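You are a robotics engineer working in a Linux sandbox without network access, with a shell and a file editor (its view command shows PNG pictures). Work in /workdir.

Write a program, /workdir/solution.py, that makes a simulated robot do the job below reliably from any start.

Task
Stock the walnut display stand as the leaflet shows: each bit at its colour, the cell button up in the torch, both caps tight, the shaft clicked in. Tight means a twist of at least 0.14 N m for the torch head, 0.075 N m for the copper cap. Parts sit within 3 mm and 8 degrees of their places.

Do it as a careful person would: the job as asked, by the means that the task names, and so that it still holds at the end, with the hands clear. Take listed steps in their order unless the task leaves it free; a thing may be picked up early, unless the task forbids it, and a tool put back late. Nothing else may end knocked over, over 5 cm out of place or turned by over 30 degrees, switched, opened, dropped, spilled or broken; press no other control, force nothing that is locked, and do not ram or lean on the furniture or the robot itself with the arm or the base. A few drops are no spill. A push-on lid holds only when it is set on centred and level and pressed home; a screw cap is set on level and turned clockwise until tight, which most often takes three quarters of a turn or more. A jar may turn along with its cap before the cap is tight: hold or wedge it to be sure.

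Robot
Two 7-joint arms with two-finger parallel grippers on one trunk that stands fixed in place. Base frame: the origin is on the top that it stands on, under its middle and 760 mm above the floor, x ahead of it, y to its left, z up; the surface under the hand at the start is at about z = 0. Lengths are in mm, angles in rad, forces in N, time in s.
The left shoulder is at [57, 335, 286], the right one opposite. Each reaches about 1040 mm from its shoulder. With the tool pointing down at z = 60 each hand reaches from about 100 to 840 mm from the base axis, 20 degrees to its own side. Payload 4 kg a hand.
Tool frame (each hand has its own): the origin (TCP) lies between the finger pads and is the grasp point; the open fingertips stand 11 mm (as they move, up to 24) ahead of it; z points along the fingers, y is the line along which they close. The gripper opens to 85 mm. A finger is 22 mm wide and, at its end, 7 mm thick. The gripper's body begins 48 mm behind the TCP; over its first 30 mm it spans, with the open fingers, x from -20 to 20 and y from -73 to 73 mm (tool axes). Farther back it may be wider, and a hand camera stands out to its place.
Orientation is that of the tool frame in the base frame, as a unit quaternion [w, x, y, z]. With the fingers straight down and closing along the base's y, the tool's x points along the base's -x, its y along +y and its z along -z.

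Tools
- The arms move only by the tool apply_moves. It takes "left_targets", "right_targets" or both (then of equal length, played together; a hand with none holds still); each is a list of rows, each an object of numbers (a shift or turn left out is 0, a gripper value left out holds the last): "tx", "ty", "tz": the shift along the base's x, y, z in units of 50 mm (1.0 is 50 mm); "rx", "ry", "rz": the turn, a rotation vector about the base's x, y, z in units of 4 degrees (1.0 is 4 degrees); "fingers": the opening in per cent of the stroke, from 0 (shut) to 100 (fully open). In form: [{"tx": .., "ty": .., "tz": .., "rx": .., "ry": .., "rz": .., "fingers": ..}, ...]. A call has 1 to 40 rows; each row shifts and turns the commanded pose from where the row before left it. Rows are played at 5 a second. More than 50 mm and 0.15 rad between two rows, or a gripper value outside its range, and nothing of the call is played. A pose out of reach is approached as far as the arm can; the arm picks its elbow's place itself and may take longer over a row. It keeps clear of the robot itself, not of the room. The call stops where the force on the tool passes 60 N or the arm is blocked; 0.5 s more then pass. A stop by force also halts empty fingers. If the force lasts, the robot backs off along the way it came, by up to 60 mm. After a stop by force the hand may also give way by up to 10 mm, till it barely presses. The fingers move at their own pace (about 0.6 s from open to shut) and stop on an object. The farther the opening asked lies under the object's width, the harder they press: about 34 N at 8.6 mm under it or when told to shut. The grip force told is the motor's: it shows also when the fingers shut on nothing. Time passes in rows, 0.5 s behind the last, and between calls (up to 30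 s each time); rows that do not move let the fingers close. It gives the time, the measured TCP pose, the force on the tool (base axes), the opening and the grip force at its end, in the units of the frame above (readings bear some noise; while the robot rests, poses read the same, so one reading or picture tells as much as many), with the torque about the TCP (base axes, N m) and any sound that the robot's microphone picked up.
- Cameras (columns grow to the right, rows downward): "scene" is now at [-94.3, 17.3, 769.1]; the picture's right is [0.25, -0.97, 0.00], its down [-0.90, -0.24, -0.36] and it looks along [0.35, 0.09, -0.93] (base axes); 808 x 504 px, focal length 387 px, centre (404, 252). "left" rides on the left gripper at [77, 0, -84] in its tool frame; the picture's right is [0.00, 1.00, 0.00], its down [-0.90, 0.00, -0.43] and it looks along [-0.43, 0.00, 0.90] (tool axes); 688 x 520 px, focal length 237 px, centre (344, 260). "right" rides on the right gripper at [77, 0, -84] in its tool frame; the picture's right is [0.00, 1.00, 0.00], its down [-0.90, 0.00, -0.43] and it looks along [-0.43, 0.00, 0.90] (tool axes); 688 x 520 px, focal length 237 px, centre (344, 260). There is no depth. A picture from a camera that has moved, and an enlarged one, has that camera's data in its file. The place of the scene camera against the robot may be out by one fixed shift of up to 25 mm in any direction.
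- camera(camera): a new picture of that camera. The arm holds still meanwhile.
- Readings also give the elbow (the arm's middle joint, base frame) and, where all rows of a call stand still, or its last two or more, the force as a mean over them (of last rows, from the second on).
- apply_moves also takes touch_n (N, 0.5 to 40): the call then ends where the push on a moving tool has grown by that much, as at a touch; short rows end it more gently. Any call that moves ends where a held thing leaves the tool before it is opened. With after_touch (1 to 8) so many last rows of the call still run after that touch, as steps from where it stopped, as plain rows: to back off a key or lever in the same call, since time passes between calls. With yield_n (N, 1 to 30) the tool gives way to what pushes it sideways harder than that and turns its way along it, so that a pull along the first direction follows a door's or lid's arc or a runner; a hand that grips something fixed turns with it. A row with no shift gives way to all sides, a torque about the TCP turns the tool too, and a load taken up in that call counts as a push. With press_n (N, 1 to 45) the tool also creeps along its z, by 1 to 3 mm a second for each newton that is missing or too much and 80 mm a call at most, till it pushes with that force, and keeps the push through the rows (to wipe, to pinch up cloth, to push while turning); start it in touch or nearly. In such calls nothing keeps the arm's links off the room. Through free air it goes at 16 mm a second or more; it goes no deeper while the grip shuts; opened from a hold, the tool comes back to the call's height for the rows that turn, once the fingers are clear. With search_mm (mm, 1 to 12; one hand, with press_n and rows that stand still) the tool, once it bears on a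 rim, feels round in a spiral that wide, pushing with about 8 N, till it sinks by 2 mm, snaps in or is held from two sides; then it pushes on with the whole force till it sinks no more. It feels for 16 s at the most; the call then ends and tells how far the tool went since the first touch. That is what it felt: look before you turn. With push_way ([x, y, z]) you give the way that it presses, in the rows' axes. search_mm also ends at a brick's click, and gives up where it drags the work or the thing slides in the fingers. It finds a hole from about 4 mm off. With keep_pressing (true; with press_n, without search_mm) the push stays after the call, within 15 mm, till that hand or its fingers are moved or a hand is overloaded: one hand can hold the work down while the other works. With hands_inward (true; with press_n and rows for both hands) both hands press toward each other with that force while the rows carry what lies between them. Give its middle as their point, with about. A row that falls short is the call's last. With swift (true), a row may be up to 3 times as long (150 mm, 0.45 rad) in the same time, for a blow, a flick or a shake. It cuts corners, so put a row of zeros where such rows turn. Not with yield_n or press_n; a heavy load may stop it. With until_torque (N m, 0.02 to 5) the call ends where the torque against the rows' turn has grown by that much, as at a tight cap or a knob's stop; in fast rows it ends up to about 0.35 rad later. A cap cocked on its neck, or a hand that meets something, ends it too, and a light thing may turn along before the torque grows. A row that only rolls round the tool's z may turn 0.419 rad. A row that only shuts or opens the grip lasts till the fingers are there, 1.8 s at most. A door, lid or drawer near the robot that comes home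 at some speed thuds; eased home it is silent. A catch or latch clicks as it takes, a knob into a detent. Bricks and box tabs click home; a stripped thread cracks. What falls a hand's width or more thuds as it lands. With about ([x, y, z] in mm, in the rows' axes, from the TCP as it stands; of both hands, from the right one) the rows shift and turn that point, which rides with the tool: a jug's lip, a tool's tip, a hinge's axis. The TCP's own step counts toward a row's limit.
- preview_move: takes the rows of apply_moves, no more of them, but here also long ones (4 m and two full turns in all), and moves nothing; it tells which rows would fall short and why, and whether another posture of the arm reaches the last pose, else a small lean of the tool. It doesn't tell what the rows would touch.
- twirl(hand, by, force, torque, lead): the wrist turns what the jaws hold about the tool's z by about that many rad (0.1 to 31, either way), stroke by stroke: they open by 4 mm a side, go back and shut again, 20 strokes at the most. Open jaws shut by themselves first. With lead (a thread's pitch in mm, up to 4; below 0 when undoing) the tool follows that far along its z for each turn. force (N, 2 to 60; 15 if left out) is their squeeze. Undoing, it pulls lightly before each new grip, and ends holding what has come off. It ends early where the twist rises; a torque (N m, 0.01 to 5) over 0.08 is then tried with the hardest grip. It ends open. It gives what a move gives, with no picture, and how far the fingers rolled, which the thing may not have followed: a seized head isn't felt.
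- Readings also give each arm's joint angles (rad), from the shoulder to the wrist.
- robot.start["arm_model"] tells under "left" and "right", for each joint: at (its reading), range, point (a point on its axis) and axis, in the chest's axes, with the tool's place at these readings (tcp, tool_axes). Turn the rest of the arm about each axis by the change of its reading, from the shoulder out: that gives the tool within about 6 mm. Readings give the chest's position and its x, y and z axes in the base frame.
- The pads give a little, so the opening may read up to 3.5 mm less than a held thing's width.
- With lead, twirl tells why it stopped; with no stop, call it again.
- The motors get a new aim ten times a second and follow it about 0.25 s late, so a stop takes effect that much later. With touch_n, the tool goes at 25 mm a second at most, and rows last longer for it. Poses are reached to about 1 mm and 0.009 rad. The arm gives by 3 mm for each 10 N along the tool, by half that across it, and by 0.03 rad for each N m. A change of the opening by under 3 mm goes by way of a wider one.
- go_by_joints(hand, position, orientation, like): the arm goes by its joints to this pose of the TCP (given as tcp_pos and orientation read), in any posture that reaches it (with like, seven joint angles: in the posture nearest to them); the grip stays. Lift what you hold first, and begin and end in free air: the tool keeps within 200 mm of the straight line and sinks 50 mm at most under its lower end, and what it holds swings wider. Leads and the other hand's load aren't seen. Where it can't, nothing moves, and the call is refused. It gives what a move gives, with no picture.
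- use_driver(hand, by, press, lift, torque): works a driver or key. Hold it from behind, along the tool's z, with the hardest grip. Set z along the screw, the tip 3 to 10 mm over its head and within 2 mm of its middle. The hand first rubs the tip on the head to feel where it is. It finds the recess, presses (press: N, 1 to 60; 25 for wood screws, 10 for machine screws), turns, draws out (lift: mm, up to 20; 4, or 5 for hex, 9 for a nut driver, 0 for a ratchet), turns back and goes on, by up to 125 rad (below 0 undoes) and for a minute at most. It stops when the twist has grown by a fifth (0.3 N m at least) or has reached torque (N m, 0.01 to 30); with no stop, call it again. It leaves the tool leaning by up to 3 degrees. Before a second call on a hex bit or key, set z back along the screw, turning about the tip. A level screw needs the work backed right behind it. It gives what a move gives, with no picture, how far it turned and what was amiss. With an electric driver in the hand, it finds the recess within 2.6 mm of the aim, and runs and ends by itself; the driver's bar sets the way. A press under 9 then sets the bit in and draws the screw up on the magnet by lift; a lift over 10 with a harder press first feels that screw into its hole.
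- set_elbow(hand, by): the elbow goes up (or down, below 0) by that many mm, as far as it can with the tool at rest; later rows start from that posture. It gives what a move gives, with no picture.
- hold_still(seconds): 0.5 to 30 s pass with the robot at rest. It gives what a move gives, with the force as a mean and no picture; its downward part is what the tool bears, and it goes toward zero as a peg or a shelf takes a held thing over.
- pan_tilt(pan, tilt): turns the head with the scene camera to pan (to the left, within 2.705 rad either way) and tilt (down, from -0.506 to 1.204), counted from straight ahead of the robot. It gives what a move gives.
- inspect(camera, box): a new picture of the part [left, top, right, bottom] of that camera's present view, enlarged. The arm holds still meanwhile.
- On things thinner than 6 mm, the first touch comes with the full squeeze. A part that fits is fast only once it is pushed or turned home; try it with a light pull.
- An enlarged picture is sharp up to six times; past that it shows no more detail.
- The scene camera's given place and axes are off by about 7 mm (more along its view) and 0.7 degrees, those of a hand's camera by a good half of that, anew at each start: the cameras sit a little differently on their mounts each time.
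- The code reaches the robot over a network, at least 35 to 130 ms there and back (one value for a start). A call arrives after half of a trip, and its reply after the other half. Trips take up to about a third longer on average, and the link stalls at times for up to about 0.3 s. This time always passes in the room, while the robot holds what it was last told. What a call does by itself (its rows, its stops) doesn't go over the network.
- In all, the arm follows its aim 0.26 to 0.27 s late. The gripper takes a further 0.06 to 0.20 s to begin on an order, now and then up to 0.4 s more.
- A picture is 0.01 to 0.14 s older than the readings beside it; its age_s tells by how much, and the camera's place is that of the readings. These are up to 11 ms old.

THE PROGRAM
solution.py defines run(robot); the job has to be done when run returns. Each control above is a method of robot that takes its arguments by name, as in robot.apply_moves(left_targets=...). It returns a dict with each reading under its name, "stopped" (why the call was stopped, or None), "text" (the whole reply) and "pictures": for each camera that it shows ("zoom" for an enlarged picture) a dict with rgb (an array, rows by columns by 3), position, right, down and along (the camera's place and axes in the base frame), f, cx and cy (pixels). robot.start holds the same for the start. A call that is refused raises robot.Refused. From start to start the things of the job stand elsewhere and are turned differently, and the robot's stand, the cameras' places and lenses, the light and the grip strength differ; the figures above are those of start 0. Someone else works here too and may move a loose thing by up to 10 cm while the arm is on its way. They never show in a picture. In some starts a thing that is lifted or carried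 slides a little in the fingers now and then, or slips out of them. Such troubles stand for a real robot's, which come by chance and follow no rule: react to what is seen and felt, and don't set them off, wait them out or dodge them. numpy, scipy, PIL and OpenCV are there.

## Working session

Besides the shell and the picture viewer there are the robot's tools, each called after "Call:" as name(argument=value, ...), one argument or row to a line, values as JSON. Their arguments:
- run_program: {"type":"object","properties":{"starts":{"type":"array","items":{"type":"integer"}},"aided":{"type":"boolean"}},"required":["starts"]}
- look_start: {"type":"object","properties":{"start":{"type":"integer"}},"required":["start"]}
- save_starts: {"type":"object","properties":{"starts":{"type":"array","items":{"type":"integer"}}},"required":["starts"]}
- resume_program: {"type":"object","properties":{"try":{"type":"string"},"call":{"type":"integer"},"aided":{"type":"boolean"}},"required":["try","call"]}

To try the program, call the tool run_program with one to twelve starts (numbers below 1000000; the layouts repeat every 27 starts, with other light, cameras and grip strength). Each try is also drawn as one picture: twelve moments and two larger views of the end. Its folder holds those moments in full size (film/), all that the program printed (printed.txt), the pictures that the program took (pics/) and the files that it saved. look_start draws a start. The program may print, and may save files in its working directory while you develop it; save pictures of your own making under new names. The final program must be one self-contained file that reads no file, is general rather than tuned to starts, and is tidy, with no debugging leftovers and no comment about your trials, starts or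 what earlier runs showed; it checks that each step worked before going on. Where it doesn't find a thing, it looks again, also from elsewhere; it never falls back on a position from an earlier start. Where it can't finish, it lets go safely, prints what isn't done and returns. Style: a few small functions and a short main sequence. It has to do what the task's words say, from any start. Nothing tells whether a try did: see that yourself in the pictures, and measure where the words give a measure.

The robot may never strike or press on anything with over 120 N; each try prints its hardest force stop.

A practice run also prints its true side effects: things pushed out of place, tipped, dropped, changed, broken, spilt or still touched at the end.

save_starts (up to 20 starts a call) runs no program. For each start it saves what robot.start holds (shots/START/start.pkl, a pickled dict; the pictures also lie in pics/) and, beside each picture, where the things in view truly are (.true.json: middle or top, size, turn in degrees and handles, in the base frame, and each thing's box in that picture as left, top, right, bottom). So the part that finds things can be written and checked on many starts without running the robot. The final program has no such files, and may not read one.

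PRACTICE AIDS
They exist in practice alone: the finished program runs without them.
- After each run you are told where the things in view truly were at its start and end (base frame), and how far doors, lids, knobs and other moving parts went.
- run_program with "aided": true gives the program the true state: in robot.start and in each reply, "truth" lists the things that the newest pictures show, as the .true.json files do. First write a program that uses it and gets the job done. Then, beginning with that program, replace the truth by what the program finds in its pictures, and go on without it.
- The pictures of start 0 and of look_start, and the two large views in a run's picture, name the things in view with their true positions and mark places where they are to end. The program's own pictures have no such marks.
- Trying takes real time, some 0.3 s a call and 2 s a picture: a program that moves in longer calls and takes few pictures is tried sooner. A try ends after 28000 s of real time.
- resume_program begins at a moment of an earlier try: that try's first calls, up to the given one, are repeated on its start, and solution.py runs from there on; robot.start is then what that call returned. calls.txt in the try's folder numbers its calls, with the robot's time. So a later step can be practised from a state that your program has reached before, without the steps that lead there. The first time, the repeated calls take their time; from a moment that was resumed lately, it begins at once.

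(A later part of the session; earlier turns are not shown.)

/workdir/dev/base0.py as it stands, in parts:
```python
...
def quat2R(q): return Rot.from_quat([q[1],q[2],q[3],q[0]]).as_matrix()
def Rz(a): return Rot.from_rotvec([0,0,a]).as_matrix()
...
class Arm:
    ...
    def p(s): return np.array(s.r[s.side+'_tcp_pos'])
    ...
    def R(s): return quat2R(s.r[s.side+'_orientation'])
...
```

```bash
cd /workdir; ls runs/*/; cat runs/005*/printed.txt | head -30
```

```text
runs/003_start0/:
calls.txt
film
film.png
pics
printed.txt
solution.py

runs/004_start0/:
calls.txt
film
film.png
pics
printed.txt
solution.py

runs/005_start0/:
calls.txt
film
film.png
log.pkl
pics
printed.txt
solution.py
view 0 0 [-1.4 -0.9 -0.7] [0. 0. 0.] [0.412, 0.433, -0.806, 1.66, 0.333, 1.192, 1.843] [5.411, -1.92]
view 0 25 [1.  3.  0.2] [-0.05 -0.04 -0.22] [0.29, 0.86, -0.791, 1.194, 0.216, 1.545, 2.15] [5.934, -1.571]
view -60 0 [ 1.2 -1.5 -0.5] [-0.06 -0.1   0.16] [0.489, 0.267, -0.59, 1.806, 0.168, 1.115, 0.963] [4.189, -3.142]
view -90 15 [-1.   0.9  0.5] [ 0.27 -0.18  0.14] [0.215, -0.009, -0.496, 2.189, -0.284, 0.803, 1.045] [4.014, -1.92]
view -180 0 [ 1.2 -1.   0.9] [ 0.23  0.   -0.34] [0.857, 0.244, -0.398, 1.801, 0.105, 1.114, -1.295] [1.92, -5.411]
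view 0 10 [0.  0.7 0.6] [-0.35 -0.24 -0.08] [0.436, 0.874, -0.918, 1.326, 0.52, 1.314, 1.812] [5.934, -1.571]
view 0 10 [-1.5 -1.4 -0.8] [ 0.11  0.1  -0.01] [0.033, 0.702, -1.012, 1.733, 0.48, 1.148, 1.957] [6.283, -1.745]
view 0 10 [1.9 0.8 0.1] [ 0.11  0.1  -0.01] [0.052, 0.641, -1.042, 1.845, 0.447, 1.082, 1.881] [6.283, -1.92]
view 0 10 [-0.9  0.6  0.7] [ 0.11  0.1  -0.01] [0.447, 0.81, -0.934, 1.47, 0.485, 1.225, 1.731] [5.934, -1.745]
view 0 10 [2.2 1.  1.1] [ 0.1  -0.13 -0.12] [-0.506, 0.511, -1.22, 1.824, 0.38, 1.292, 2.304] [5.934, -1.571]
view -90 0 [-0.7 -1.3 -1. ] [0.08 0.24 0.08] [-0.899, -0.225, -0.986, 2.169, -0.211, 1.112, 1.593] [6.109, -1.571]
view 0 -20 [ 0.1 -0.1  1.5] [ 0.15 -0.28 -0.21] [-0.105, -0.469, -0.634, 2.358, -0.129, 0.859, 2.688] [2.269, -2.094]
87.71257638931274
view 0 0 [-0.2  0.7 -3.3] [0. 0. 0.] [0.159, 0.48, -1.108, 1.742, 0.459, 1.208, 1.751] [2.094, -5.236]
view 0 25 [-0.8 -0.2  0.6] [0.14 0.29 0.09] [0.124, 0.909, -1.04, 1.286, 0.374, 1.559, 2.053] [1.571, -6.283]
view 60 0 [-0.   0.3  1.4] [ 0.16 -0.04 -0.25] [0.19, 0.255, -0.878, 1.869, 0.22, 1.119, 0.951] [3.142, -4.189]
view 90 15 [ 0.4 -0.7 -0.5] [-0.19  0.12  0.31] [-0.195, -0.066, -0.738, 2.231, -0.361, 0.853, 1.246] [1.745, -5.585]
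view 179 0 [ 0.5  0.8 -0.4] [-0.11  0.12 -0.15] [-0.993, -0.59, -1.534, 1.876, -0.611, 1.339, -0.354] [4.014, -0.698]
view 0 10 [ 2.1  0.  -1.5] [ 0.13 -0.13  0.22] [-2.817, -0.213, -2.932, 1.972, -0.07, 1.134, 3.058] [0.0, -6.283]
view 90 0 [-2.4 -1.1  1.7] [ 0.08 -0.08 -0.32] [-2.417, 0.182, -2.557, 2.278, 0.119, 1.016, 1.365] [3.665, -4.538]
view 0 -20 [ 0.3  1.3 -0.2] [-0.11  0.3  -0.02] [-1.957, 0.436, -2.796, 2.48, 0.517, 0.904, 1.998] [2.269, -5.411]
161.33210229873657
clock: 78.4
left_tcp_pos: [301.3, 119.2, 330.0]
left_orientation: [-0.001, -0.001, 1.0, 0.001]
left_ft_force: [0.1, -0.9, -0.1]
left_mean force: [0.27, -0.09, 0.06]
left_moment: [0.0, -0.01, -0.02]
left_opening: 85.0
left_gripper_force: 0.1
```

```bash
cd /workdir; cat > dev/mont.py <<'E'
import numpy as np, cv2
def mont(ims,cols=2,path='/tmp/m.png',scale=1.0):
    h=max(i.shape[0] for i in ims); w=max(i.shape[1] for i in ims); rows=-(-len(ims)//cols)
    W=np.zeros((h*rows,w*cols,3),np.uint8)
    for k,i in enumerate(ims):
        if i.ndim==2: i=np.dstack([i]*3)
        W[k//cols*h:k//cols*h+i.shape[0],k%cols*w:k%cols*w+i.shape[1]]=i
    if scale!=1: W=cv2.resize(W,None,fx=scale,fy=scale,interpolation=cv2.INTER_AREA)
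    cv2.imwrite(path,W[...,::-1])
E
cd dev; python3 -c "
from mont import *
import pickle
L=pickle.load(open('../runs/005_start0/log.pkl','rb'))
print([(i,d['tag']) for i,d in enumerate(L)])
mont([L[i]['rgb'] for i in (5,6,7,8,10,11)],2,'/tmp/m.png')
mont([L[i]['rgb'] for i in (18,19,20,21,23,24)],2,'/tmp/m2.png')
"
```

```text
[(0, 'stand'), (1, 'stand'), (2, 'stand'), (3, 'stand'), (4, 'stand'), (5, 'standz'), (6, 'standz'), (7, 'standz'), (8, 'standz'), (9, 'beige'), (10, 'beige'), (11, 'beige'), (12, 'stand'), (13, 'stand'), (14, 'stand'), (15, 'stand'), (16, 'stand'), (17, 'grey'), (18, 'grey'), (19, 'grey'), (20, 'grip'), (21, 'grip'), (22, 'grip'), (23, 'grip'), (24, 'grip')]
```

View /tmp/m.png

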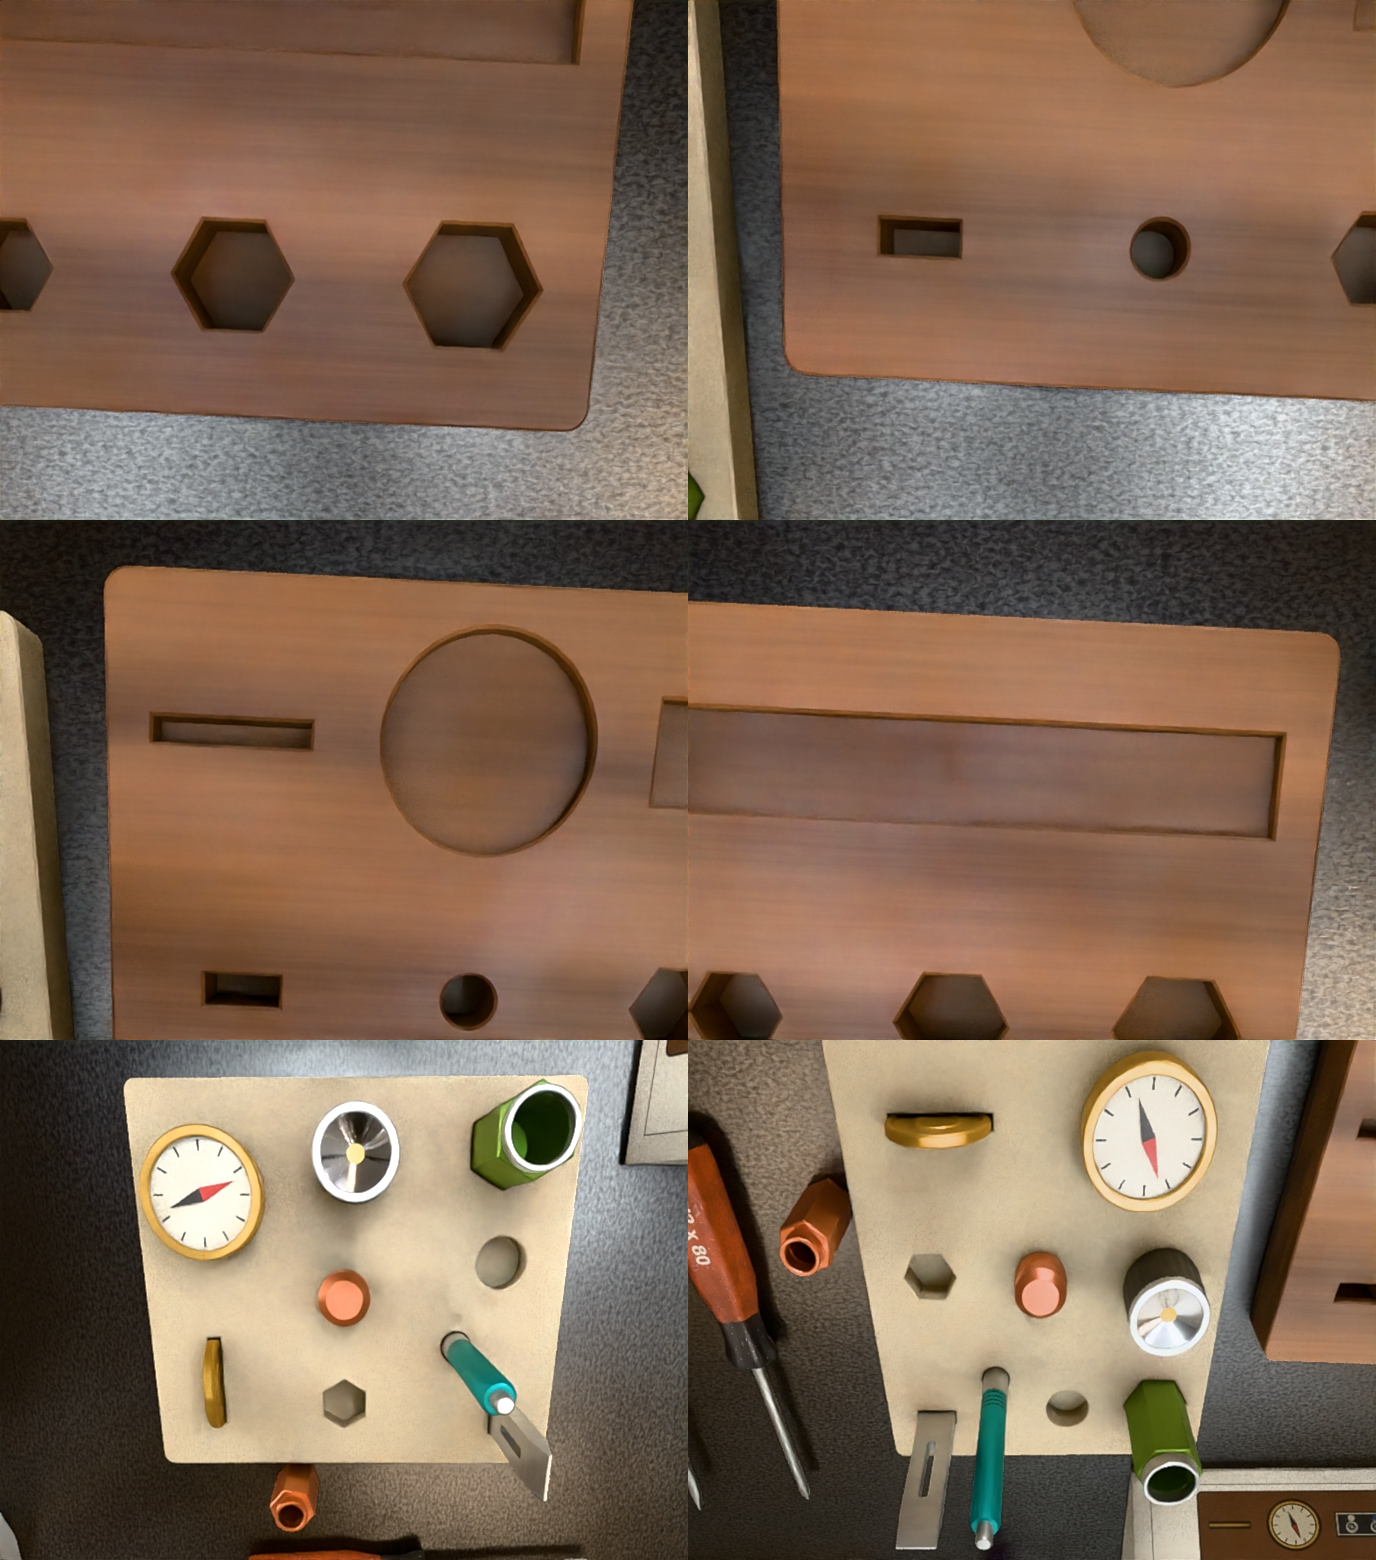

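View /tmp/m2.png

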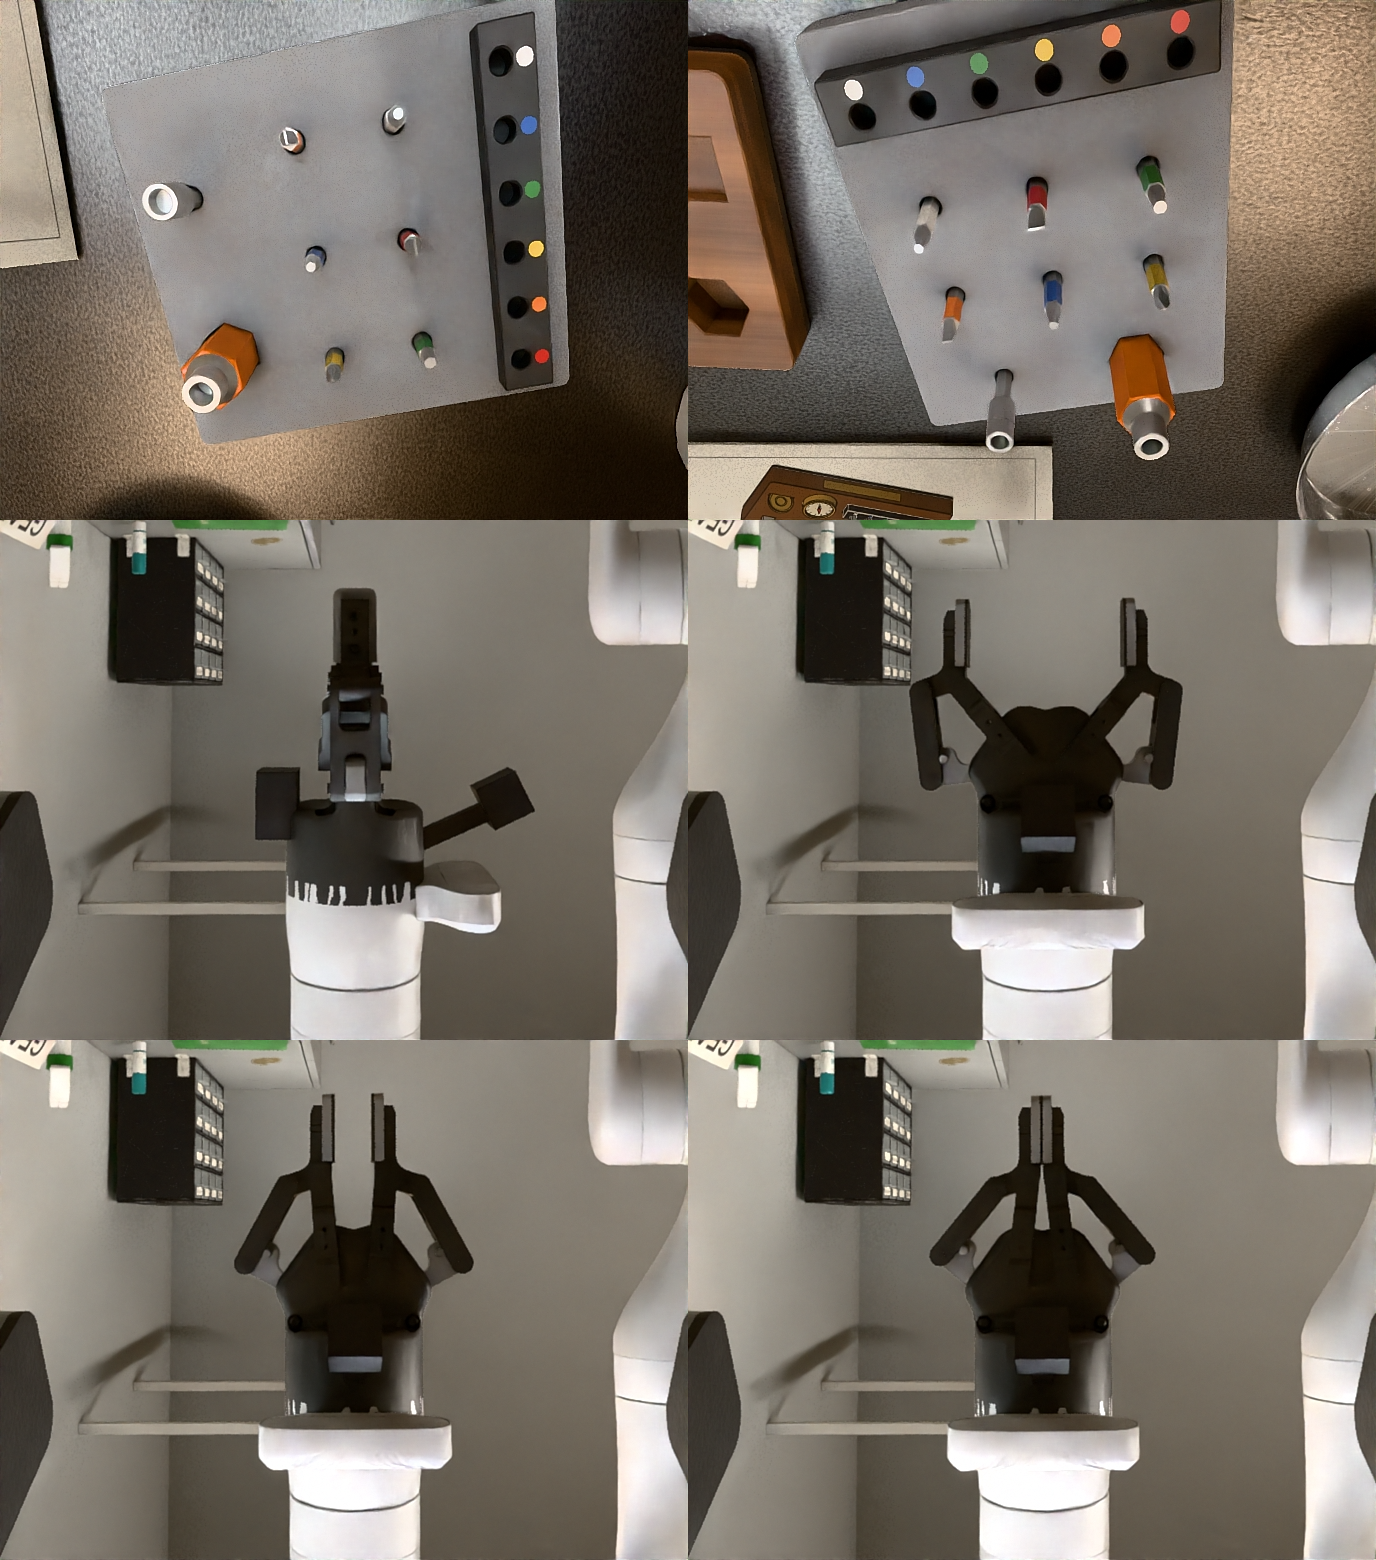

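```bash
cd /workdir/dev; cat > tools.py <<'E'
from mont import *
from base0 import *
import pickle
def proj(d,P):
    q=(np.asarray(P,float)-d['position'])@np.array([d['right'],d['down'],d['along']]).T
    return np.stack([d['cx']+d['f']*q[...,0]/q[...,2],d['cy']+d['f']*q[...,1]/q[...,2]],-1)
def rect(d,o,ex,ey,xr,yr,s,grid=10,gain=1):
    xs=np.arange(xr[0],xr[1],1/s); ys=np.arange(yr[1],yr[0],-1/s)
    X,Y=np.meshgrid(xs,ys); P=np.array(o)+X[...,None]*ex+Y[...,None]*ey
    uv=proj(d,P).astype(np.float32)-0.5
    im=cv2.remap(d['rgb'],uv[...,0],uv[...,1],cv2.INTER_CUBIC)
    if gain!=1: im=(255*(im/255.)**(1/gain)).astype(np.uint8)
    if grid:
        ov=im.copy()
        for x in range(int(np.ceil(xr[0]/grid))*grid,int(xr[1]),grid):
            c=int(round((x-xr[0])*s)); ov[:,c]=(0,255,255) if x%50 else (255,255,0)
            if x%(2*grid)==0: cv2.putText(im,str(x),(c+1,12),0,0.38,(255,255,0),1); cv2.putText(ov,str(x),(c+1,12),0,0.38,(255,255,0),1)
        for y in range(int(np.ceil(yr[0]/grid))*grid+grid,int(yr[1]),grid):
            c=int(round((yr[1]-y)*s)); ov[c]=(0,255,255) if y%50 else (255,255,0)
            if y%(2*grid)==0: cv2.putText(im,str(y),(1,c-1),0,0.38,(255,255,0),1); cv2.putText(ov,str(y),(1,c-1),0,0.38,(255,255,0),1)
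        im=cv2.addWeighted(im,0.7,ov,0.3,0)
    return im
E
python3 -c "
from tools import *
L=pickle.load(open('../runs/005_start0/log.pkl','rb'))
ims=[]
for i in (20,21,22,24):
    d=L[i]; p,R,o=d['L']; print(o)
    ims.append(rect(d,p,R[:,0] if i==20 else R[:,1],-R[:,2],(-100,110),(-35,200),2.6,gain=1.8))
mont(ims,2)
a=-93*D; ex=np.array([np.cos(a),np.sin(a),0]); ey=np.cross([0,0,1],ex)
mont([rect(L[1],[248,17,32],ex,ey,(-140,140),(-65,65),4)],1,'/tmp/m2.png')
"
```

```text
85.0
85.0
45.3
0.1
```

View /tmp/m.png

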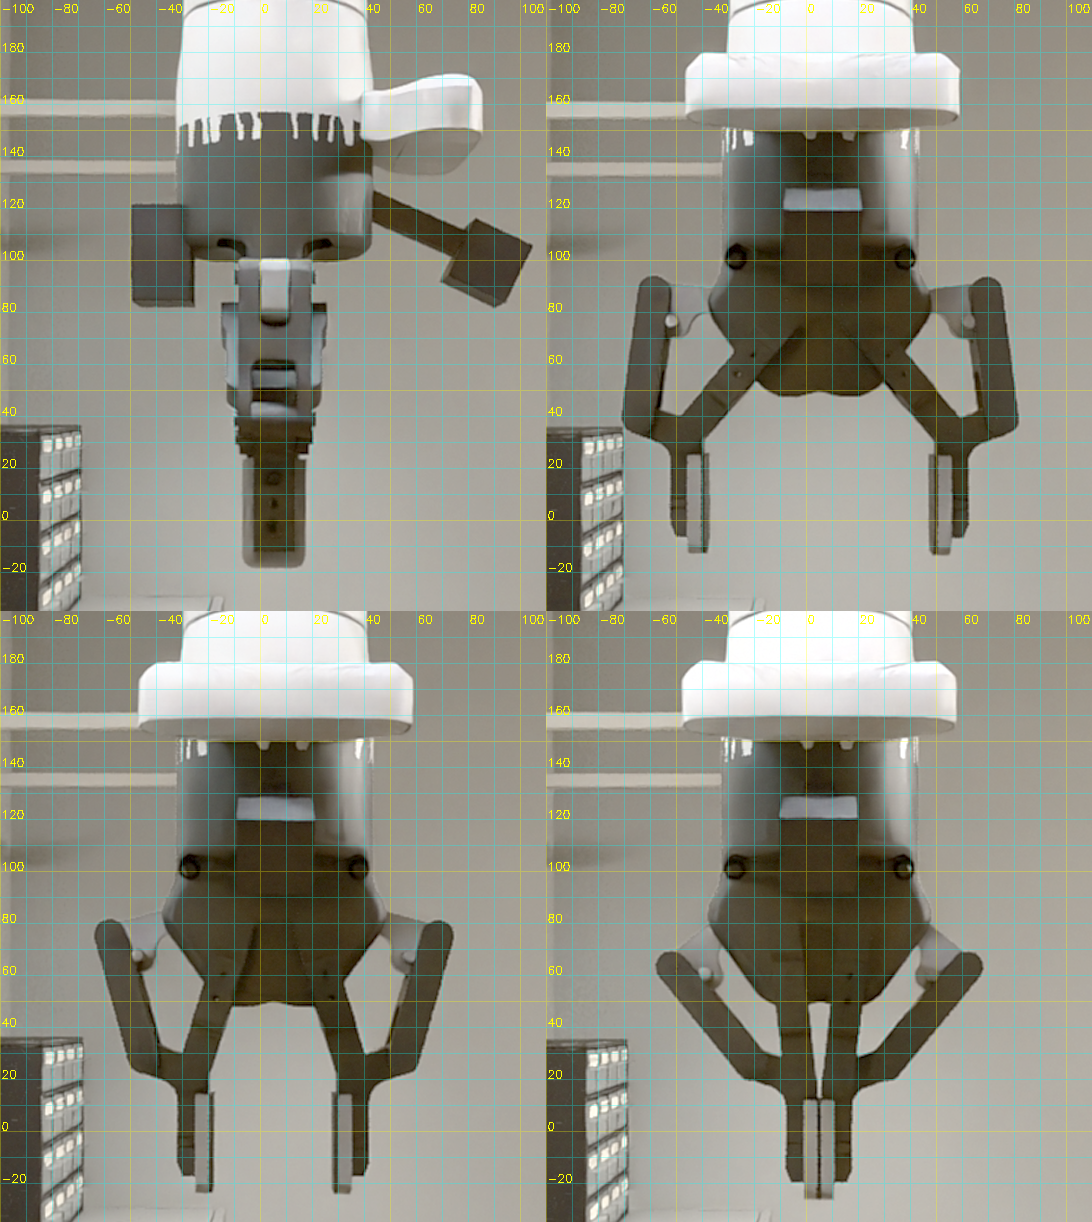

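View /tmp/m2.png

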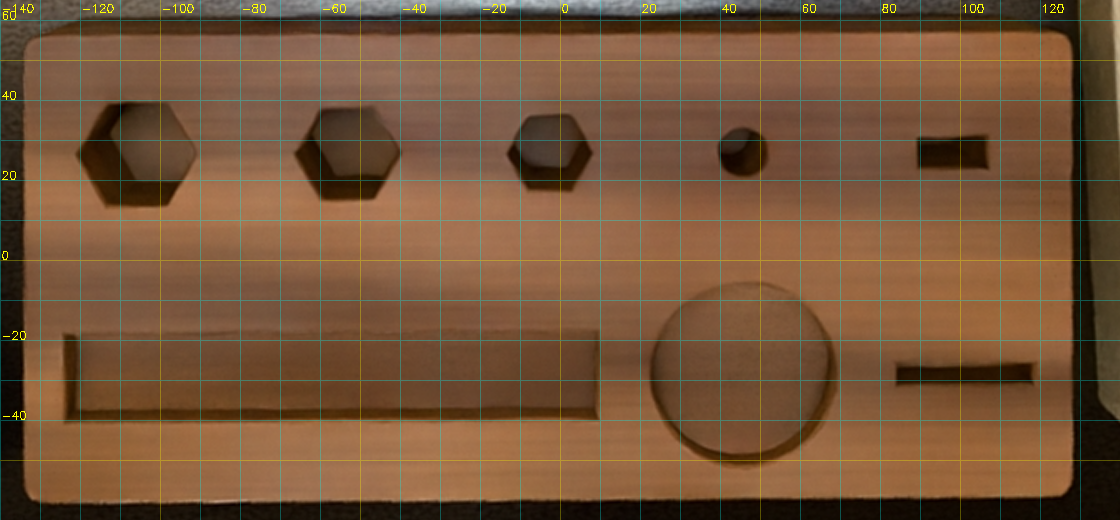

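```bash
cd /workdir/dev; cat > ba0.py <<'E'
from tools import *
from scipy.optimize import least_squares
from scipy.ndimage import map_coordinates
def poly(c,V,step=2.0,trim=1.5):
    P=[];N=[]
    V=np.array(V,float)
    for a,b in zip(V,np.roll(V,-1,0)):
        l=np.linalg.norm(b-a); t=(b-a)/l
        n=max(2,int(round(l/step)))
        s=np.linspace(trim/l,1-trim/l,n)
        P+=list(a+s[:,None]*(b-a)); N+=[[t[1],-t[0]]]*n
    return np.array(P)+c,np.array(N)
def rectf(c,w,h,n=None,trim=1.5):
    P=[];N=[]
    for nx,ny,k in ((1,0,n[1]),(-1,0,n[1]),(0,1,n[0]),(0,-1,n[0])):
        s=np.linspace(-1,1,k)
        P+=list(np.c_[np.full(k,nx*w/2),s*(h/2-trim)] if nx else np.c_[s*(w/2-trim),np.full(k,ny*h/2)]); N+=[[nx,ny]]*k
    return np.array(P)+c,np.array(N,float)
def hexf(c,af,k=5):
    P=[];N=[]
    for a in np.radians(np.arange(30,360,60)):
        n=np.array([np.cos(a),np.sin(a)]); t=np.array([-n[1],n[0]])
        for s in np.linspace(-.22,.22,k): P.append(n*af/2+t*s*af); N.append(n)
    return np.array(P)+c,np.array(N)
def circf(c,d,k=24):
    a=np.arange(k)*2*np.pi/k; N=np.c_[np.cos(a),np.sin(a)]
    return N*d/2+c,N
def cam(d,m):
    A=np.array([d['right'],d['down'],d['along']]); u,_,v=np.linalg.svd(A); A=u@v
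    return d['position']+A.T@m[:3], Rot.from_rotvec(m[3:6]*D).as_matrix()@A
def pr(d,m,P):
    c,A=cam(d,m); q=(P-c)@A.T
    return np.c_[d['cx']+d['f']*q[:,0]/q[:,2],d['cy']+d['f']*q[:,1]/q[:,2]]
def measure(d,m,P,N,reach,pol):
    uv=pr(d,m,P); T=np.cross([0,0,1],N); t=pr(d,m,P+T)-uv; t/=np.linalg.norm(t,axis=1)[:,None]
    n=np.c_[t[:,1],-t[:,0]]; dn=np.sum((pr(d,m,P+N)-uv)*n,1); n*=np.sign(dn)[:,None]; k=np.abs(dn)
    if 'L' not in d: d['L']=cv2.GaussianBlur(np.log(d['rgb'].astype(np.float32)+12),(0,0),0.7)
    K=int(np.ceil(reach*np.median(k)*2))+2
    s=np.arange(-K,K+1)*0.5
    G=uv[:,None,None]+s[None,:,None,None]*n[:,None,None]+np.arange(-2,3)[None,None,:,None]*t[:,None,None]-0.5
    G=G.reshape(len(P),-1,2).astype(np.float32)
    V=cv2.remap(d['L'],G[...,0],G[...,1],cv2.INTER_LINEAR).reshape(len(P),len(s),5,3).mean(2)
    g=V[:,2:]-V[:,:-2]; s=s[1:-1]
    g=np.where(pol[:,None]==0,np.linalg.norm(g,axis=2),pol[:,None]*g.sum(2)/1.732)
    w=g*np.exp(-0.5*(s/k[:,None]/reach)**2)
    i=np.clip(w.argmax(1),1,len(s)-2); r=np.arange(len(P))
    a,b,c=g[r,i-1],g[r,i],g[r,i+1]; off=s[i]+0.5*np.clip(0.5*(a-c)/np.minimum(a-2*b+c,-1e-6),-1,1)
    ok=(b>0.04)&(uv[:,0]>8)&(uv[:,0]<680)&(uv[:,1]>8)&(uv[:,1]<512)&(b>=a)&(b>=c)
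    # own fingers
    c,A=cam(d,m); q=(P-c)@A.T; u=237*q[:,0]/q[:,2]; v=237*q[:,1]/q[:,2]
    ok&=(v<32)|((np.abs(u)<70)&(v<160))
    return ok,uv+off[:,None]*n,n,k
def stand(g):
    F=[rectf([0,0],260,116,(40,20),8),hexf(g[0:2],g[2]),hexf(g[3:5],g[5]),hexf(g[6:8],g[8]),circf(g[9:11],g[11],16),rectf(g[12:14],g[14],g[15],(6,3)),rectf(g[16:18],g[18],g[19],(25,6)),circf(g[20:22],g[22],32),rectf(g[23:25],g[25],g[26],(10,2))]
    pol=np.concatenate([np.full(len(f[0]),0 if i==0 else 1) for i,f in enumerate(F)])
    return np.concatenate([f[0] for f in F]),np.concatenate([f[1] for f in F]),pol
def world(p,P,N):
    R=Rz(p[3]*D); return np.c_[P,np.zeros(len(P))]@R.T+p[:3],np.c_[N,np.zeros(len(P))]@R.T
if __name__=='__main__':
    L=pickle.load(open('../runs/005_start0/log.pkl','rb'))
    V=[d for d in L if d['tag'].startswith('stand')]
    g0=np.array([-102,28,26,-50,28,23,0,28,19,48,28,12.5,100,28,17.5,8,-54,-27,132,22,48,-27,46,103,-27,34,5.])
    x=np.r_[248,17,32,-93,np.zeros(12),g0]
    mm=lambda x,d: x[4:10] if d['side']=='right' else x[10:16]
    for it,reach in enumerate([6,5,4,3,2,1.5,1,1,0.7,0.7]):
        P,N,pol=stand(x[16:]); W,WN=world(x[:4],P,N)
        M=[measure(d,mm(x,d),W,WN,reach,pol) for d in V]
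        def res(y,split=False):
            P,N,pol=stand(y[16:] if it>3 else g0); W,WN=world(y[:4],P,N)
            r=[(np.sum((pr(d,mm(y,d),W)-uv)*n,1)/k)[ok] for d,(ok,uv,n,k) in zip(V,M)]
            return r if split else np.concatenate(r)
        s=least_squares(res,x,loss='cauchy',f_scale=reach/4,max_nfev=15); x=s.x
        print(reach,np.round(x[:16],2),np.median(np.abs(s.fun)).round(3))
    print(np.round(x[16:],2))
    print([ (len(r),np.median(np.abs(r)).round(2)) for r in res(x,True)])
    # per view residual pose
    for d,(ok,uv,n,k) in zip(V,M):
        def r2(p):
            W,_=world(np.r_[x[0]+p[0],x[1]+p[1],x[2]+p[2],x[3]+p[3]],P,N); return (np.sum((pr(d,mm(x,d),W)-uv)*n,1)/k)[ok]
        s=least_squares(r2,np.zeros(4),loss='cauchy',f_scale=.2); print(d['side'],s.x.round(2),np.median(np.abs(s.fun)).round(3))
    pickle.dump(x,open('cal0.pkl','wb'))
E
time python3 ba0.py
```

```text
6 [ 2.4802e+02  1.6480e+01  3.1580e+01 -9.2860e+01 -5.6000e-01  1.7400e+00
  3.3700e+00 -3.1000e-01  4.5000e-01  6.0000e-02 -1.6000e-01  5.8000e-01
  4.9000e-01  3.6000e-01  7.4000e-01  5.8000e-01] 0.396
5 [ 2.4834e+02  1.6540e+01  3.1630e+01 -9.2910e+01 -7.6000e-01  2.5700e+00
  3.6100e+00 -4.4000e-01  4.1000e-01 -1.0000e-02 -1.1100e+00  1.5700e+00
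  1.2900e+00  2.0000e-01  6.6000e-01  5.0000e-01] 0.414
4 [ 2.480e+02  1.646e+01  3.204e+01 -9.288e+01 -4.300e-01  1.570e+00
  3.030e+00 -2.300e-01  5.000e-01  5.000e-02  2.310e+00  2.700e-01
  4.100e-01  4.000e-01  1.190e+00  6.100e-01] 0.288
3 [ 2.4793e+02  1.6460e+01  3.2030e+01 -9.2960e+01 -3.4000e-01  1.5300e+00
  3.0200e+00 -2.1000e-01  5.4000e-01 -1.0000e-02  2.2500e+00  2.7000e-01
  1.0000e-01  3.8000e-01  1.1900e+00  5.6000e-01] 0.151
2 [ 2.4785e+02  1.6380e+01  3.2020e+01 -9.3020e+01 -4.0000e-01  1.5400e+00
  3.0600e+00 -2.2000e-01  5.7000e-01 -7.0000e-02  2.3300e+00  2.9000e-01
  1.0000e-02  3.7000e-01  1.2200e+00  5.2000e-01] 0.13
1.5 [ 2.4778e+02  1.6320e+01  3.1980e+01 -9.3050e+01 -4.9000e-01  1.4500e+00
  3.0500e+00 -2.1000e-01  5.8000e-01 -1.0000e-01  1.9800e+00  3.8000e-01
 -1.0000e-01  3.4000e-01  1.1600e+00  5.1000e-01] 0.122
1 [ 2.4776e+02  1.6310e+01  3.1990e+01 -9.3060e+01 -5.2000e-01  1.4300e+00
  3.0000e+00 -2.1000e-01  5.8000e-01 -1.1000e-01  1.5900e+00  7.9000e-01
 -2.0000e-02  2.6000e-01  1.0900e+00  5.2000e-01] 0.104
1 [ 2.4774e+02  1.6300e+01  3.1970e+01 -9.3050e+01 -5.8000e-01  1.3800e+00
  2.9500e+00 -1.9000e-01  5.7000e-01 -1.1000e-01  1.3600e+00  8.1000e-01
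 -5.0000e-02  2.5000e-01  1.0400e+00  5.4000e-01] 0.098
0.7 [ 2.4772e+02  1.6310e+01  3.1960e+01 -9.3050e+01 -5.1000e-01  1.3200e+00
  2.9100e+00 -1.8000e-01  5.8000e-01 -9.0000e-02  1.4900e+00  7.3000e-01
 -4.0000e-02  2.6000e-01  1.0500e+00  5.7000e-01] 0.081
0.7 [ 2.4771e+02  1.6320e+01  3.1960e+01 -9.3040e+01 -4.8000e-01  1.2800e+00
  2.8900e+00 -1.8000e-01  5.8000e-01 -9.0000e-02  1.5800e+00  6.0000e-01
 -7.0000e-02  2.8000e-01  1.0700e+00  5.9000e-01] 0.077
[ 6.16865762e+12 -4.97899598e+12 -8.54655056e+11  5.74367253e+12
  5.90589269e+12  4.91631511e+12  4.46036071e+10  1.86501434e+13
 -2.06310430e+11 -1.84518791e+11  3.59201703e+11 -1.73945065e+13
 -5.38217771e+11  1.80924701e+13 -8.86104492e+11  2.45051104e+12
  2.14228213e+12  2.22770058e+12  2.00055809e+12  1.96382751e+12
 -1.85527971e+12 -1.84547784e+12  1.62918195e+12 -1.57696527e+12
  1.47512098e+12 -1.58078678e+12 -1.19723536e+12]
[(64, np.float64(0.05)), (98, np.float64(0.06)), (66, np.float64(0.16)), (65, np.float64(0.1)), (40, np.float64(0.11)), (11, np.float64(0.1)), (30, np.float64(0.04)), (17, np.float64(0.08)), (32, np.float64(0.05)), (73, np.float64(0.05)), (68, np.float64(0.08)), (59, np.float64(0.06)), (37, np.float64(0.11)), (36, np.float64(0.09))]
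right [-0.01 -0.18 -0.25  0.02] 0.074
right [-0.03  0.06 -0.06  0.  ] 0.065
right [-0.13 -0.18  0.36 -0.01] 0.1
right [ 0.13 -0.01  0.34  0.05] 0.104
right [ 0.05 -0.03  0.08 -0.11] 0.066
right [ 2.7338190e+04  7.1727780e+04 -3.2369492e+05 -1.2800000e+00] 0.046
right [-5.1700e+00  4.9800e+01  2.0085e+02  1.0000e-02] 0.044
right [-6.043e+01  4.710e+01  1.793e+02  2.000e-02] 0.053
right [ 41.96 -56.83 207.24  -0.  ] 0.037
left [ 0.03 -0.02 -0.04 -0.02] 0.059
left [ 0.03  0.19  0.08 -0.  ] 0.082
left [ 0.01 -0.02  0.02  0.02] 0.066
left [ 0.25 -0.1   0.44  0.14] 0.145
left [0.29 0.09 0.25 0.01] 0.067
real	0m26.748s
user	0m26.910s
sys	0m1.210s
```

```bash
cd /workdir/dev; sed -i 's/return r if split else np.concatenate(r)/return r if split else np.concatenate(r+[0.02*(y[16:]-g0)])/; s/^from tools import \*/from tools import *\nnp.set_printoptions(suppress=True,linewidth=200)/' ba0.py; time python3 ba0.py
```

```text
6 [248.02  16.48  31.58 -92.86  -0.56   1.74   3.37  -0.31   0.45   0.06  -0.17   0.59   0.5    0.35   0.74   0.58] 0.394
5 [248.33  16.53  31.63 -92.9   -0.65   2.43   3.59  -0.41   0.43   0.    -0.83   1.39   1.29   0.23   0.71   0.5 ] 0.392
4 [248.39  16.53  31.62 -92.88  -0.74   2.46   3.58  -0.4    0.4    0.01  -1.13   1.54   1.28   0.21   0.66   0.49] 0.373
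3 [248.52  16.54  31.54 -92.88  -0.93   2.58   3.81  -0.41   0.35  -0.01  -1.7    1.68   1.43   0.19   0.57   0.48] 0.35
2 [248.89  16.7   31.5  -92.85  -1.29   2.51   4.02  -0.31   0.23  -0.03  -3.15   2.18   1.76   0.12   0.36   0.39] 0.255
1.5 [249.02  16.78  31.48 -92.84  -1.25   2.15   3.84  -0.18   0.23  -0.03  -3.63   2.2    1.73   0.13   0.28   0.38] 0.197
1 [249.09  16.89  31.52 -92.83  -1.15   1.81   3.65  -0.08   0.24  -0.04  -3.55   2.21   1.66   0.14   0.29   0.39] 0.166
1 [249.1   16.9   31.54 -92.83  -1.13   1.75   3.62  -0.06   0.24  -0.03  -3.62   2.16   1.61   0.15   0.28   0.39] 0.177
0.7 [249.13  16.94  31.54 -92.81  -1.01   1.74   3.66  -0.06   0.25  -0.01  -3.5    2.31   1.72   0.12   0.3    0.41] 0.134
0.7 [249.14  16.93  31.56 -92.81  -0.99   1.71   3.65  -0.05   0.26  -0.02  -3.49   2.35   1.73   0.11   0.31   0.42] 0.131
[-101.75   28.07   25.54  -49.88   28.04   22.83    0.1    27.92   18.72   48.32   28.07   12.21  100.17   27.91   17.37    7.38  -53.75  -26.97  131.84   22.19   48.16  -26.92   46.08  103.29
  -27.06   34.58    5.63]
[(245, np.float64(0.1)), (166, np.float64(0.23)), (134, np.float64(0.09)), (115, np.float64(0.19)), (38, np.float64(0.25)), (109, np.float64(0.15)), (75, np.float64(0.12)), (113, np.float64(0.15)), (115, np.float64(0.14)), (255, np.float64(0.2)), (238, np.float64(0.13)), (226, np.float64(0.1)), (261, np.float64(0.11)), (280, np.float64(0.1))]
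right [-0.04  0.05  0.1  -0.  ] 0.094
right [-0.09  0.38 -0.38 -0.04] 0.153
right [-0.05 -0.89 -0.07 -0.  ] 0.084
right [-0.2  -0.49  0.   -0.06] 0.129
right [ 0.2   0.28 -0.97  0.09] 0.144
right [-0.17  0.13 -0.75 -0.01] 0.148
right [ 0.06  0.03 -0.4   0.08] 0.126
right [ 0.    0.07 -0.07 -0.06] 0.131
right [ 0.07  0.13 -0.5   0.1 ] 0.136
left [ 0.12 -0.23  0.14  0.01] 0.119
left [-0.02  0.13 -0.02  0.01] 0.123
left [ 0.02 -0.14 -0.07 -0.02] 0.104
left [-0.05 -0.1  -0.12  0.01] 0.109
left [ 0.04 -0.01  0.24 -0.02] 0.107
real	0m28.994s
user	0m35.009s
sys	0m0.887s
```

```bash
cd /workdir/dev; python3 -c "
from ba0 import *
L=pickle.load(open('../runs/005_start0/log.pkl','rb')); x=pickle.load(open('cal0.pkl','rb'))
a=x[3]*D; ex=np.array([np.cos(a),np.sin(a),0]); ey=np.cross([0,0,1],ex)
ims=[]
for i in (5,0,1,2,12,14):
    d=dict(L[i]); c,A=cam(d,x[4:10] if d['side']=='right' else x[10:16]); d.update(position=c,right=A[0],down=A[1],along=A[2])
    ims.append(rect(d,x[:3],ex,ey,(-135,-30),(10,62),6,0,gain=1.3))
mont(ims,2)
"
```

```text
(no output)
```

View /tmp/m.png

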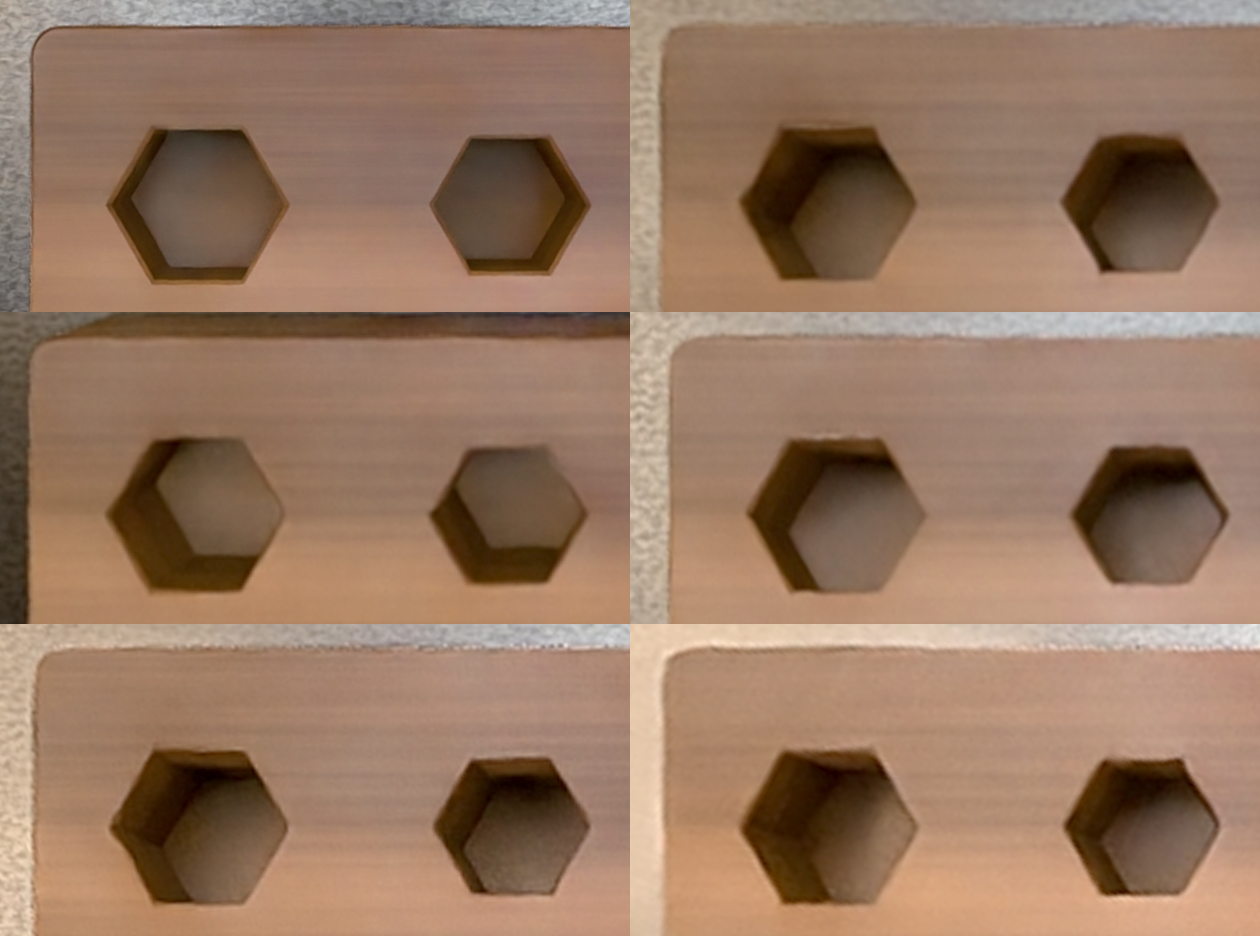

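```bash
cd /workdir/dev; cat > ba1.py <<'E'
from ba0 import *
import sys
L=pickle.load(open('../runs/005_start0/log.pkl','rb'))
V=[d for d in L if d['tag'].startswith('stand')]
for d in V: d['L']=cv2.GaussianBlur(d['rgb'].astype(np.float32)/90,(0,0),0.7)
g0=np.array([-102,28,26,-50,28,23,0,28,19,48,28,12.5,100,28,17.5,8,-54,-27,132,22,48,-27,46,103,-27,34.6,5.6])
P,N,pol=stand(g0)
def fit(V,mask,extra=False,x0=None):
    x=np.r_[248,17,32,-93,np.zeros(12),0,0,0] if x0 is None else x0.copy()
    mm=lambda x,d: x[4:10] if d['side']=='right' else x[10:16]
    for it,reach in enumerate([6,5,4,3,3,2,2,2,1.5,1.5,1.5,1.5,1,1,1]):
        W,WN=world(x[:4],P,N)
        M=[measure(d,mm(x,d),W,WN,reach,pol) for d in V]
        def res(y,split=False):
            W,WN=world(y[:4],P+N*np.where(pol==0,y[16],y[17])[:,None],N)
            r=[]
            for d,(ok,uv,n,k) in zip(V,M):
                q=pr(d,mm(y,d),W)
                if extra: c=np.array([d['cx'],d['cy']]); q=c+(q-c)*(1+y[18]/100)
                r.append((np.sum((q-uv)*n,1)/k)[ok&mask])
            return r if split else np.concatenate(r+[0.01*y[4:]])
        s=least_squares(res,x,loss='cauchy',f_scale=reach/3,max_nfev=15); x=s.x
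    print(np.round(x,2),np.median(np.abs(s.fun)).round(3),[len(r) for r in res(x,True)])
    return x
x=fit(V,pol==0); fit(V,pol==1,x0=x); fit(V,pol>=0,x0=x); fit(V,pol>=0,True,x0=x)
fit([d for d in V if d['side']=='right'],pol>=0,x0=x);fit([d for d in V if d['side']=='left'],pol>=0,x0=x)
E
time python3 ba1.py
```

```text
[247.59  16.44  32.12 -92.87  -0.29   0.93   2.47  -0.13   0.55   0.1    2.26  -0.03  -0.3    0.37   1.11   0.74   0.01   0.     0.  ] 0.148 [80, 100, 86, 73, 104, 32, 29, 34, 34, 100, 96, 74, 59, 42]
[249.11  16.82  31.46 -92.86  -1.36   2.68   4.35  -0.3    0.21  -0.07  -3.72   1.27   1.65   0.31   0.26   0.39   0.     0.04   0.  ] 0.17 [194, 140, 99, 88, 30, 88, 47, 88, 86, 193, 181, 205, 188, 212]
[249.13  16.82  31.58 -92.88  -1.14   2.22   4.17  -0.19   0.26  -0.07  -3.51   1.83   1.81   0.2    0.31   0.37  -0.09   0.04   0.  ] 0.166 [295, 211, 158, 143, 60, 118, 82, 123, 113, 292, 260, 288, 274, 317]
[249.11  16.83  31.59 -92.83  -1.21   2.14   3.77  -0.16   0.23  -0.03  -3.67   2.03   1.61   0.17   0.27   0.4   -0.04   0.03   0.  ] 0.173 [266, 219, 169, 141, 69, 118, 83, 128, 129, 309, 267, 267, 261, 289]
[247.53  16.35  31.57 -92.84  -0.57   0.56   2.92  -0.1    0.5    0.09  -0.     0.    -0.    -0.    -0.     0.     0.01   0.03   0.  ] 0.163 [257, 278, 278, 262, 290, 119, 86, 128, 123]
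[249.2   16.67  32.01 -93.97   0.     0.    -0.     0.     0.    -0.    -4.42   2.63   1.73   0.05   0.55  -0.71  -0.07   0.02   0.  ] 0.139 [315, 276, 283, 279, 309]
real	0m35.673s
user	0m57.663s
sys	0m0.759s
```

```bash
cd /workdir/dev; sed -i '/^x=fit(V,pol==0)/,$d' ba1.py; cat >> ba1.py <<'E'
for side in ('right','left'):
    VV=[d for d in V if d['side']==side]
    x=fit(VV,pol==0); x=fit(VV,pol>=0,x0=x); x=fit(VV,pol>=0,x0=x)
    m=x[4:10] if side=='right' else x[10:16]
    for d in VV:
        p=np.zeros(4)
        for reach in (2,1.5,1,1):
            W,WN=world(x[:4]+p,P,N); ok,uv,n,k=measure(d,m,W,WN,reach,pol)
            def r2(p):
                W,_=world(x[:4]+p,P,N); return (np.sum((pr(d,m,W)-uv)*n,1)/k)[ok]
            s=least_squares(r2,p,loss='cauchy',f_scale=.3); p=s.x
        R=quat2R(d['quat']); c,A=cam(d,np.zeros(6))
        print(side,s.x.round(2),np.median(np.abs(s.fun)).round(3),ok.sum(),(R.T@(d['position']-d['tcp'])).round(2),(Rot.from_matrix(A@R@CAMR).as_rotvec()/D).round(2))
E
time python3 ba1.py
```

```text
[247.52  16.33  32.01 -92.88  -0.67   0.63   2.48  -0.08   0.5    0.07   0.     0.     0.     0.     0.     0.    -0.01   0.     0.  ] 0.12 [95, 105, 84, 80, 106, 30, 31, 33, 33]
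[247.53  16.35  31.55 -92.84  -0.54   0.54   2.98  -0.1    0.51   0.09  -0.     0.    -0.    -0.    -0.     0.    -0.     0.02   0.  ] 0.166 [269, 274, 277, 261, 293, 127, 85, 121, 124]
[247.53  16.35  31.55 -92.84  -0.52   0.57   2.95  -0.11   0.51   0.09  -0.     0.    -0.    -0.    -0.    -0.     0.01   0.03   0.  ] 0.166 [268, 284, 281, 263, 296, 126, 82, 121, 123]
right [-0.05 -0.53  0.3   0.01] 0.107 294 [ 77.8  -0.5 -84.7] [-0.01  0.12 -0.11]
right [-0.03  0.09 -0.04 -0.03] 0.17 281 [ 78.03  -0.43 -84.24] [-0.08  0.04 -0.06]
right [-0.09  0.05  0.14  0.  ] 0.114 269 [ 77.17  -1.02 -84.53] [-0.08 -0.06 -0.1 ]
right [ 0.26  0.04 -0.09  0.01] 0.145 254 [ 76.92  -0.75 -84.63] [-0.04 -0.05 -0.15]
right [-0.07  0.07  0.06 -0.02] 0.092 287 [ 75.8    0.21 -84.8 ] [-0.22 -0.06 -0.11]
right [-0.06 -0.17 -0.46  0.05] 0.176 121 [ 78.09  -0.18 -84.19] [-0.06  0.1  -0.12]
right [ 0.16  0.02 -0.37  0.11] 0.195 82 [ 77.56  -0.22 -84.71] [-0.04  0.1  -0.12]
right [-0.04 -0.03 -0.   -0.05] 0.22 126 [ 78.05  -0.12 -84.63] [-0.05  0.12 -0.11]
right [ 0.1  -0.04  0.23  0.08] 0.177 126 [ 78.08  -0.42 -84.82] [-0.04  0.1  -0.12]
[249.29  16.6   32.35 -93.91  -0.     0.     0.    -0.     0.    -0.    -4.97   3.57   1.83  -0.12   0.45  -0.69  -0.08   0.     0.  ] 0.107 [111, 101, 80, 89, 110]
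[249.21  16.67  32.02 -93.98   0.    -0.    -0.     0.     0.    -0.    -4.42   2.61   1.71   0.05   0.55  -0.71  -0.07   0.03   0.  ] 0.137 [314, 276, 282, 288, 313]
[249.2   16.67  32.   -93.96  -0.    -0.    -0.     0.    -0.    -0.    -4.4    2.62   1.74   0.05   0.54  -0.69  -0.07   0.03   0.  ] 0.14 [313, 288, 283, 280, 311]
left [ 0.1  -0.11  0.05  0.05] 0.105 306 [ 76.3   0.  -85.1] [-0.02  0.12 -0.1 ]
left [-0.13  0.23 -0.48 -0.07] 0.129 290 [ 76.52   0.31 -85.39] [ 0.02  0.06 -0.21]
left [-0.01 -0.09 -0.25  0.  ] 0.095 274 [ 76.68  -0.46 -85.11] [-0.11  0.2  -0.13]
left [-0.06 -0.09 -0.48  0.03] 0.117 281 [ 76.9   -0.7  -84.71] [-0.14  0.15 -0.18]
left [ 0.02  0.07  0.07 -0.01] 0.128 326 [ 77.34  -0.08 -85.15] [-0.23  0.07 -0.18]
real	0m20.857s
user	0m33.478s
sys	0m0.558s
```

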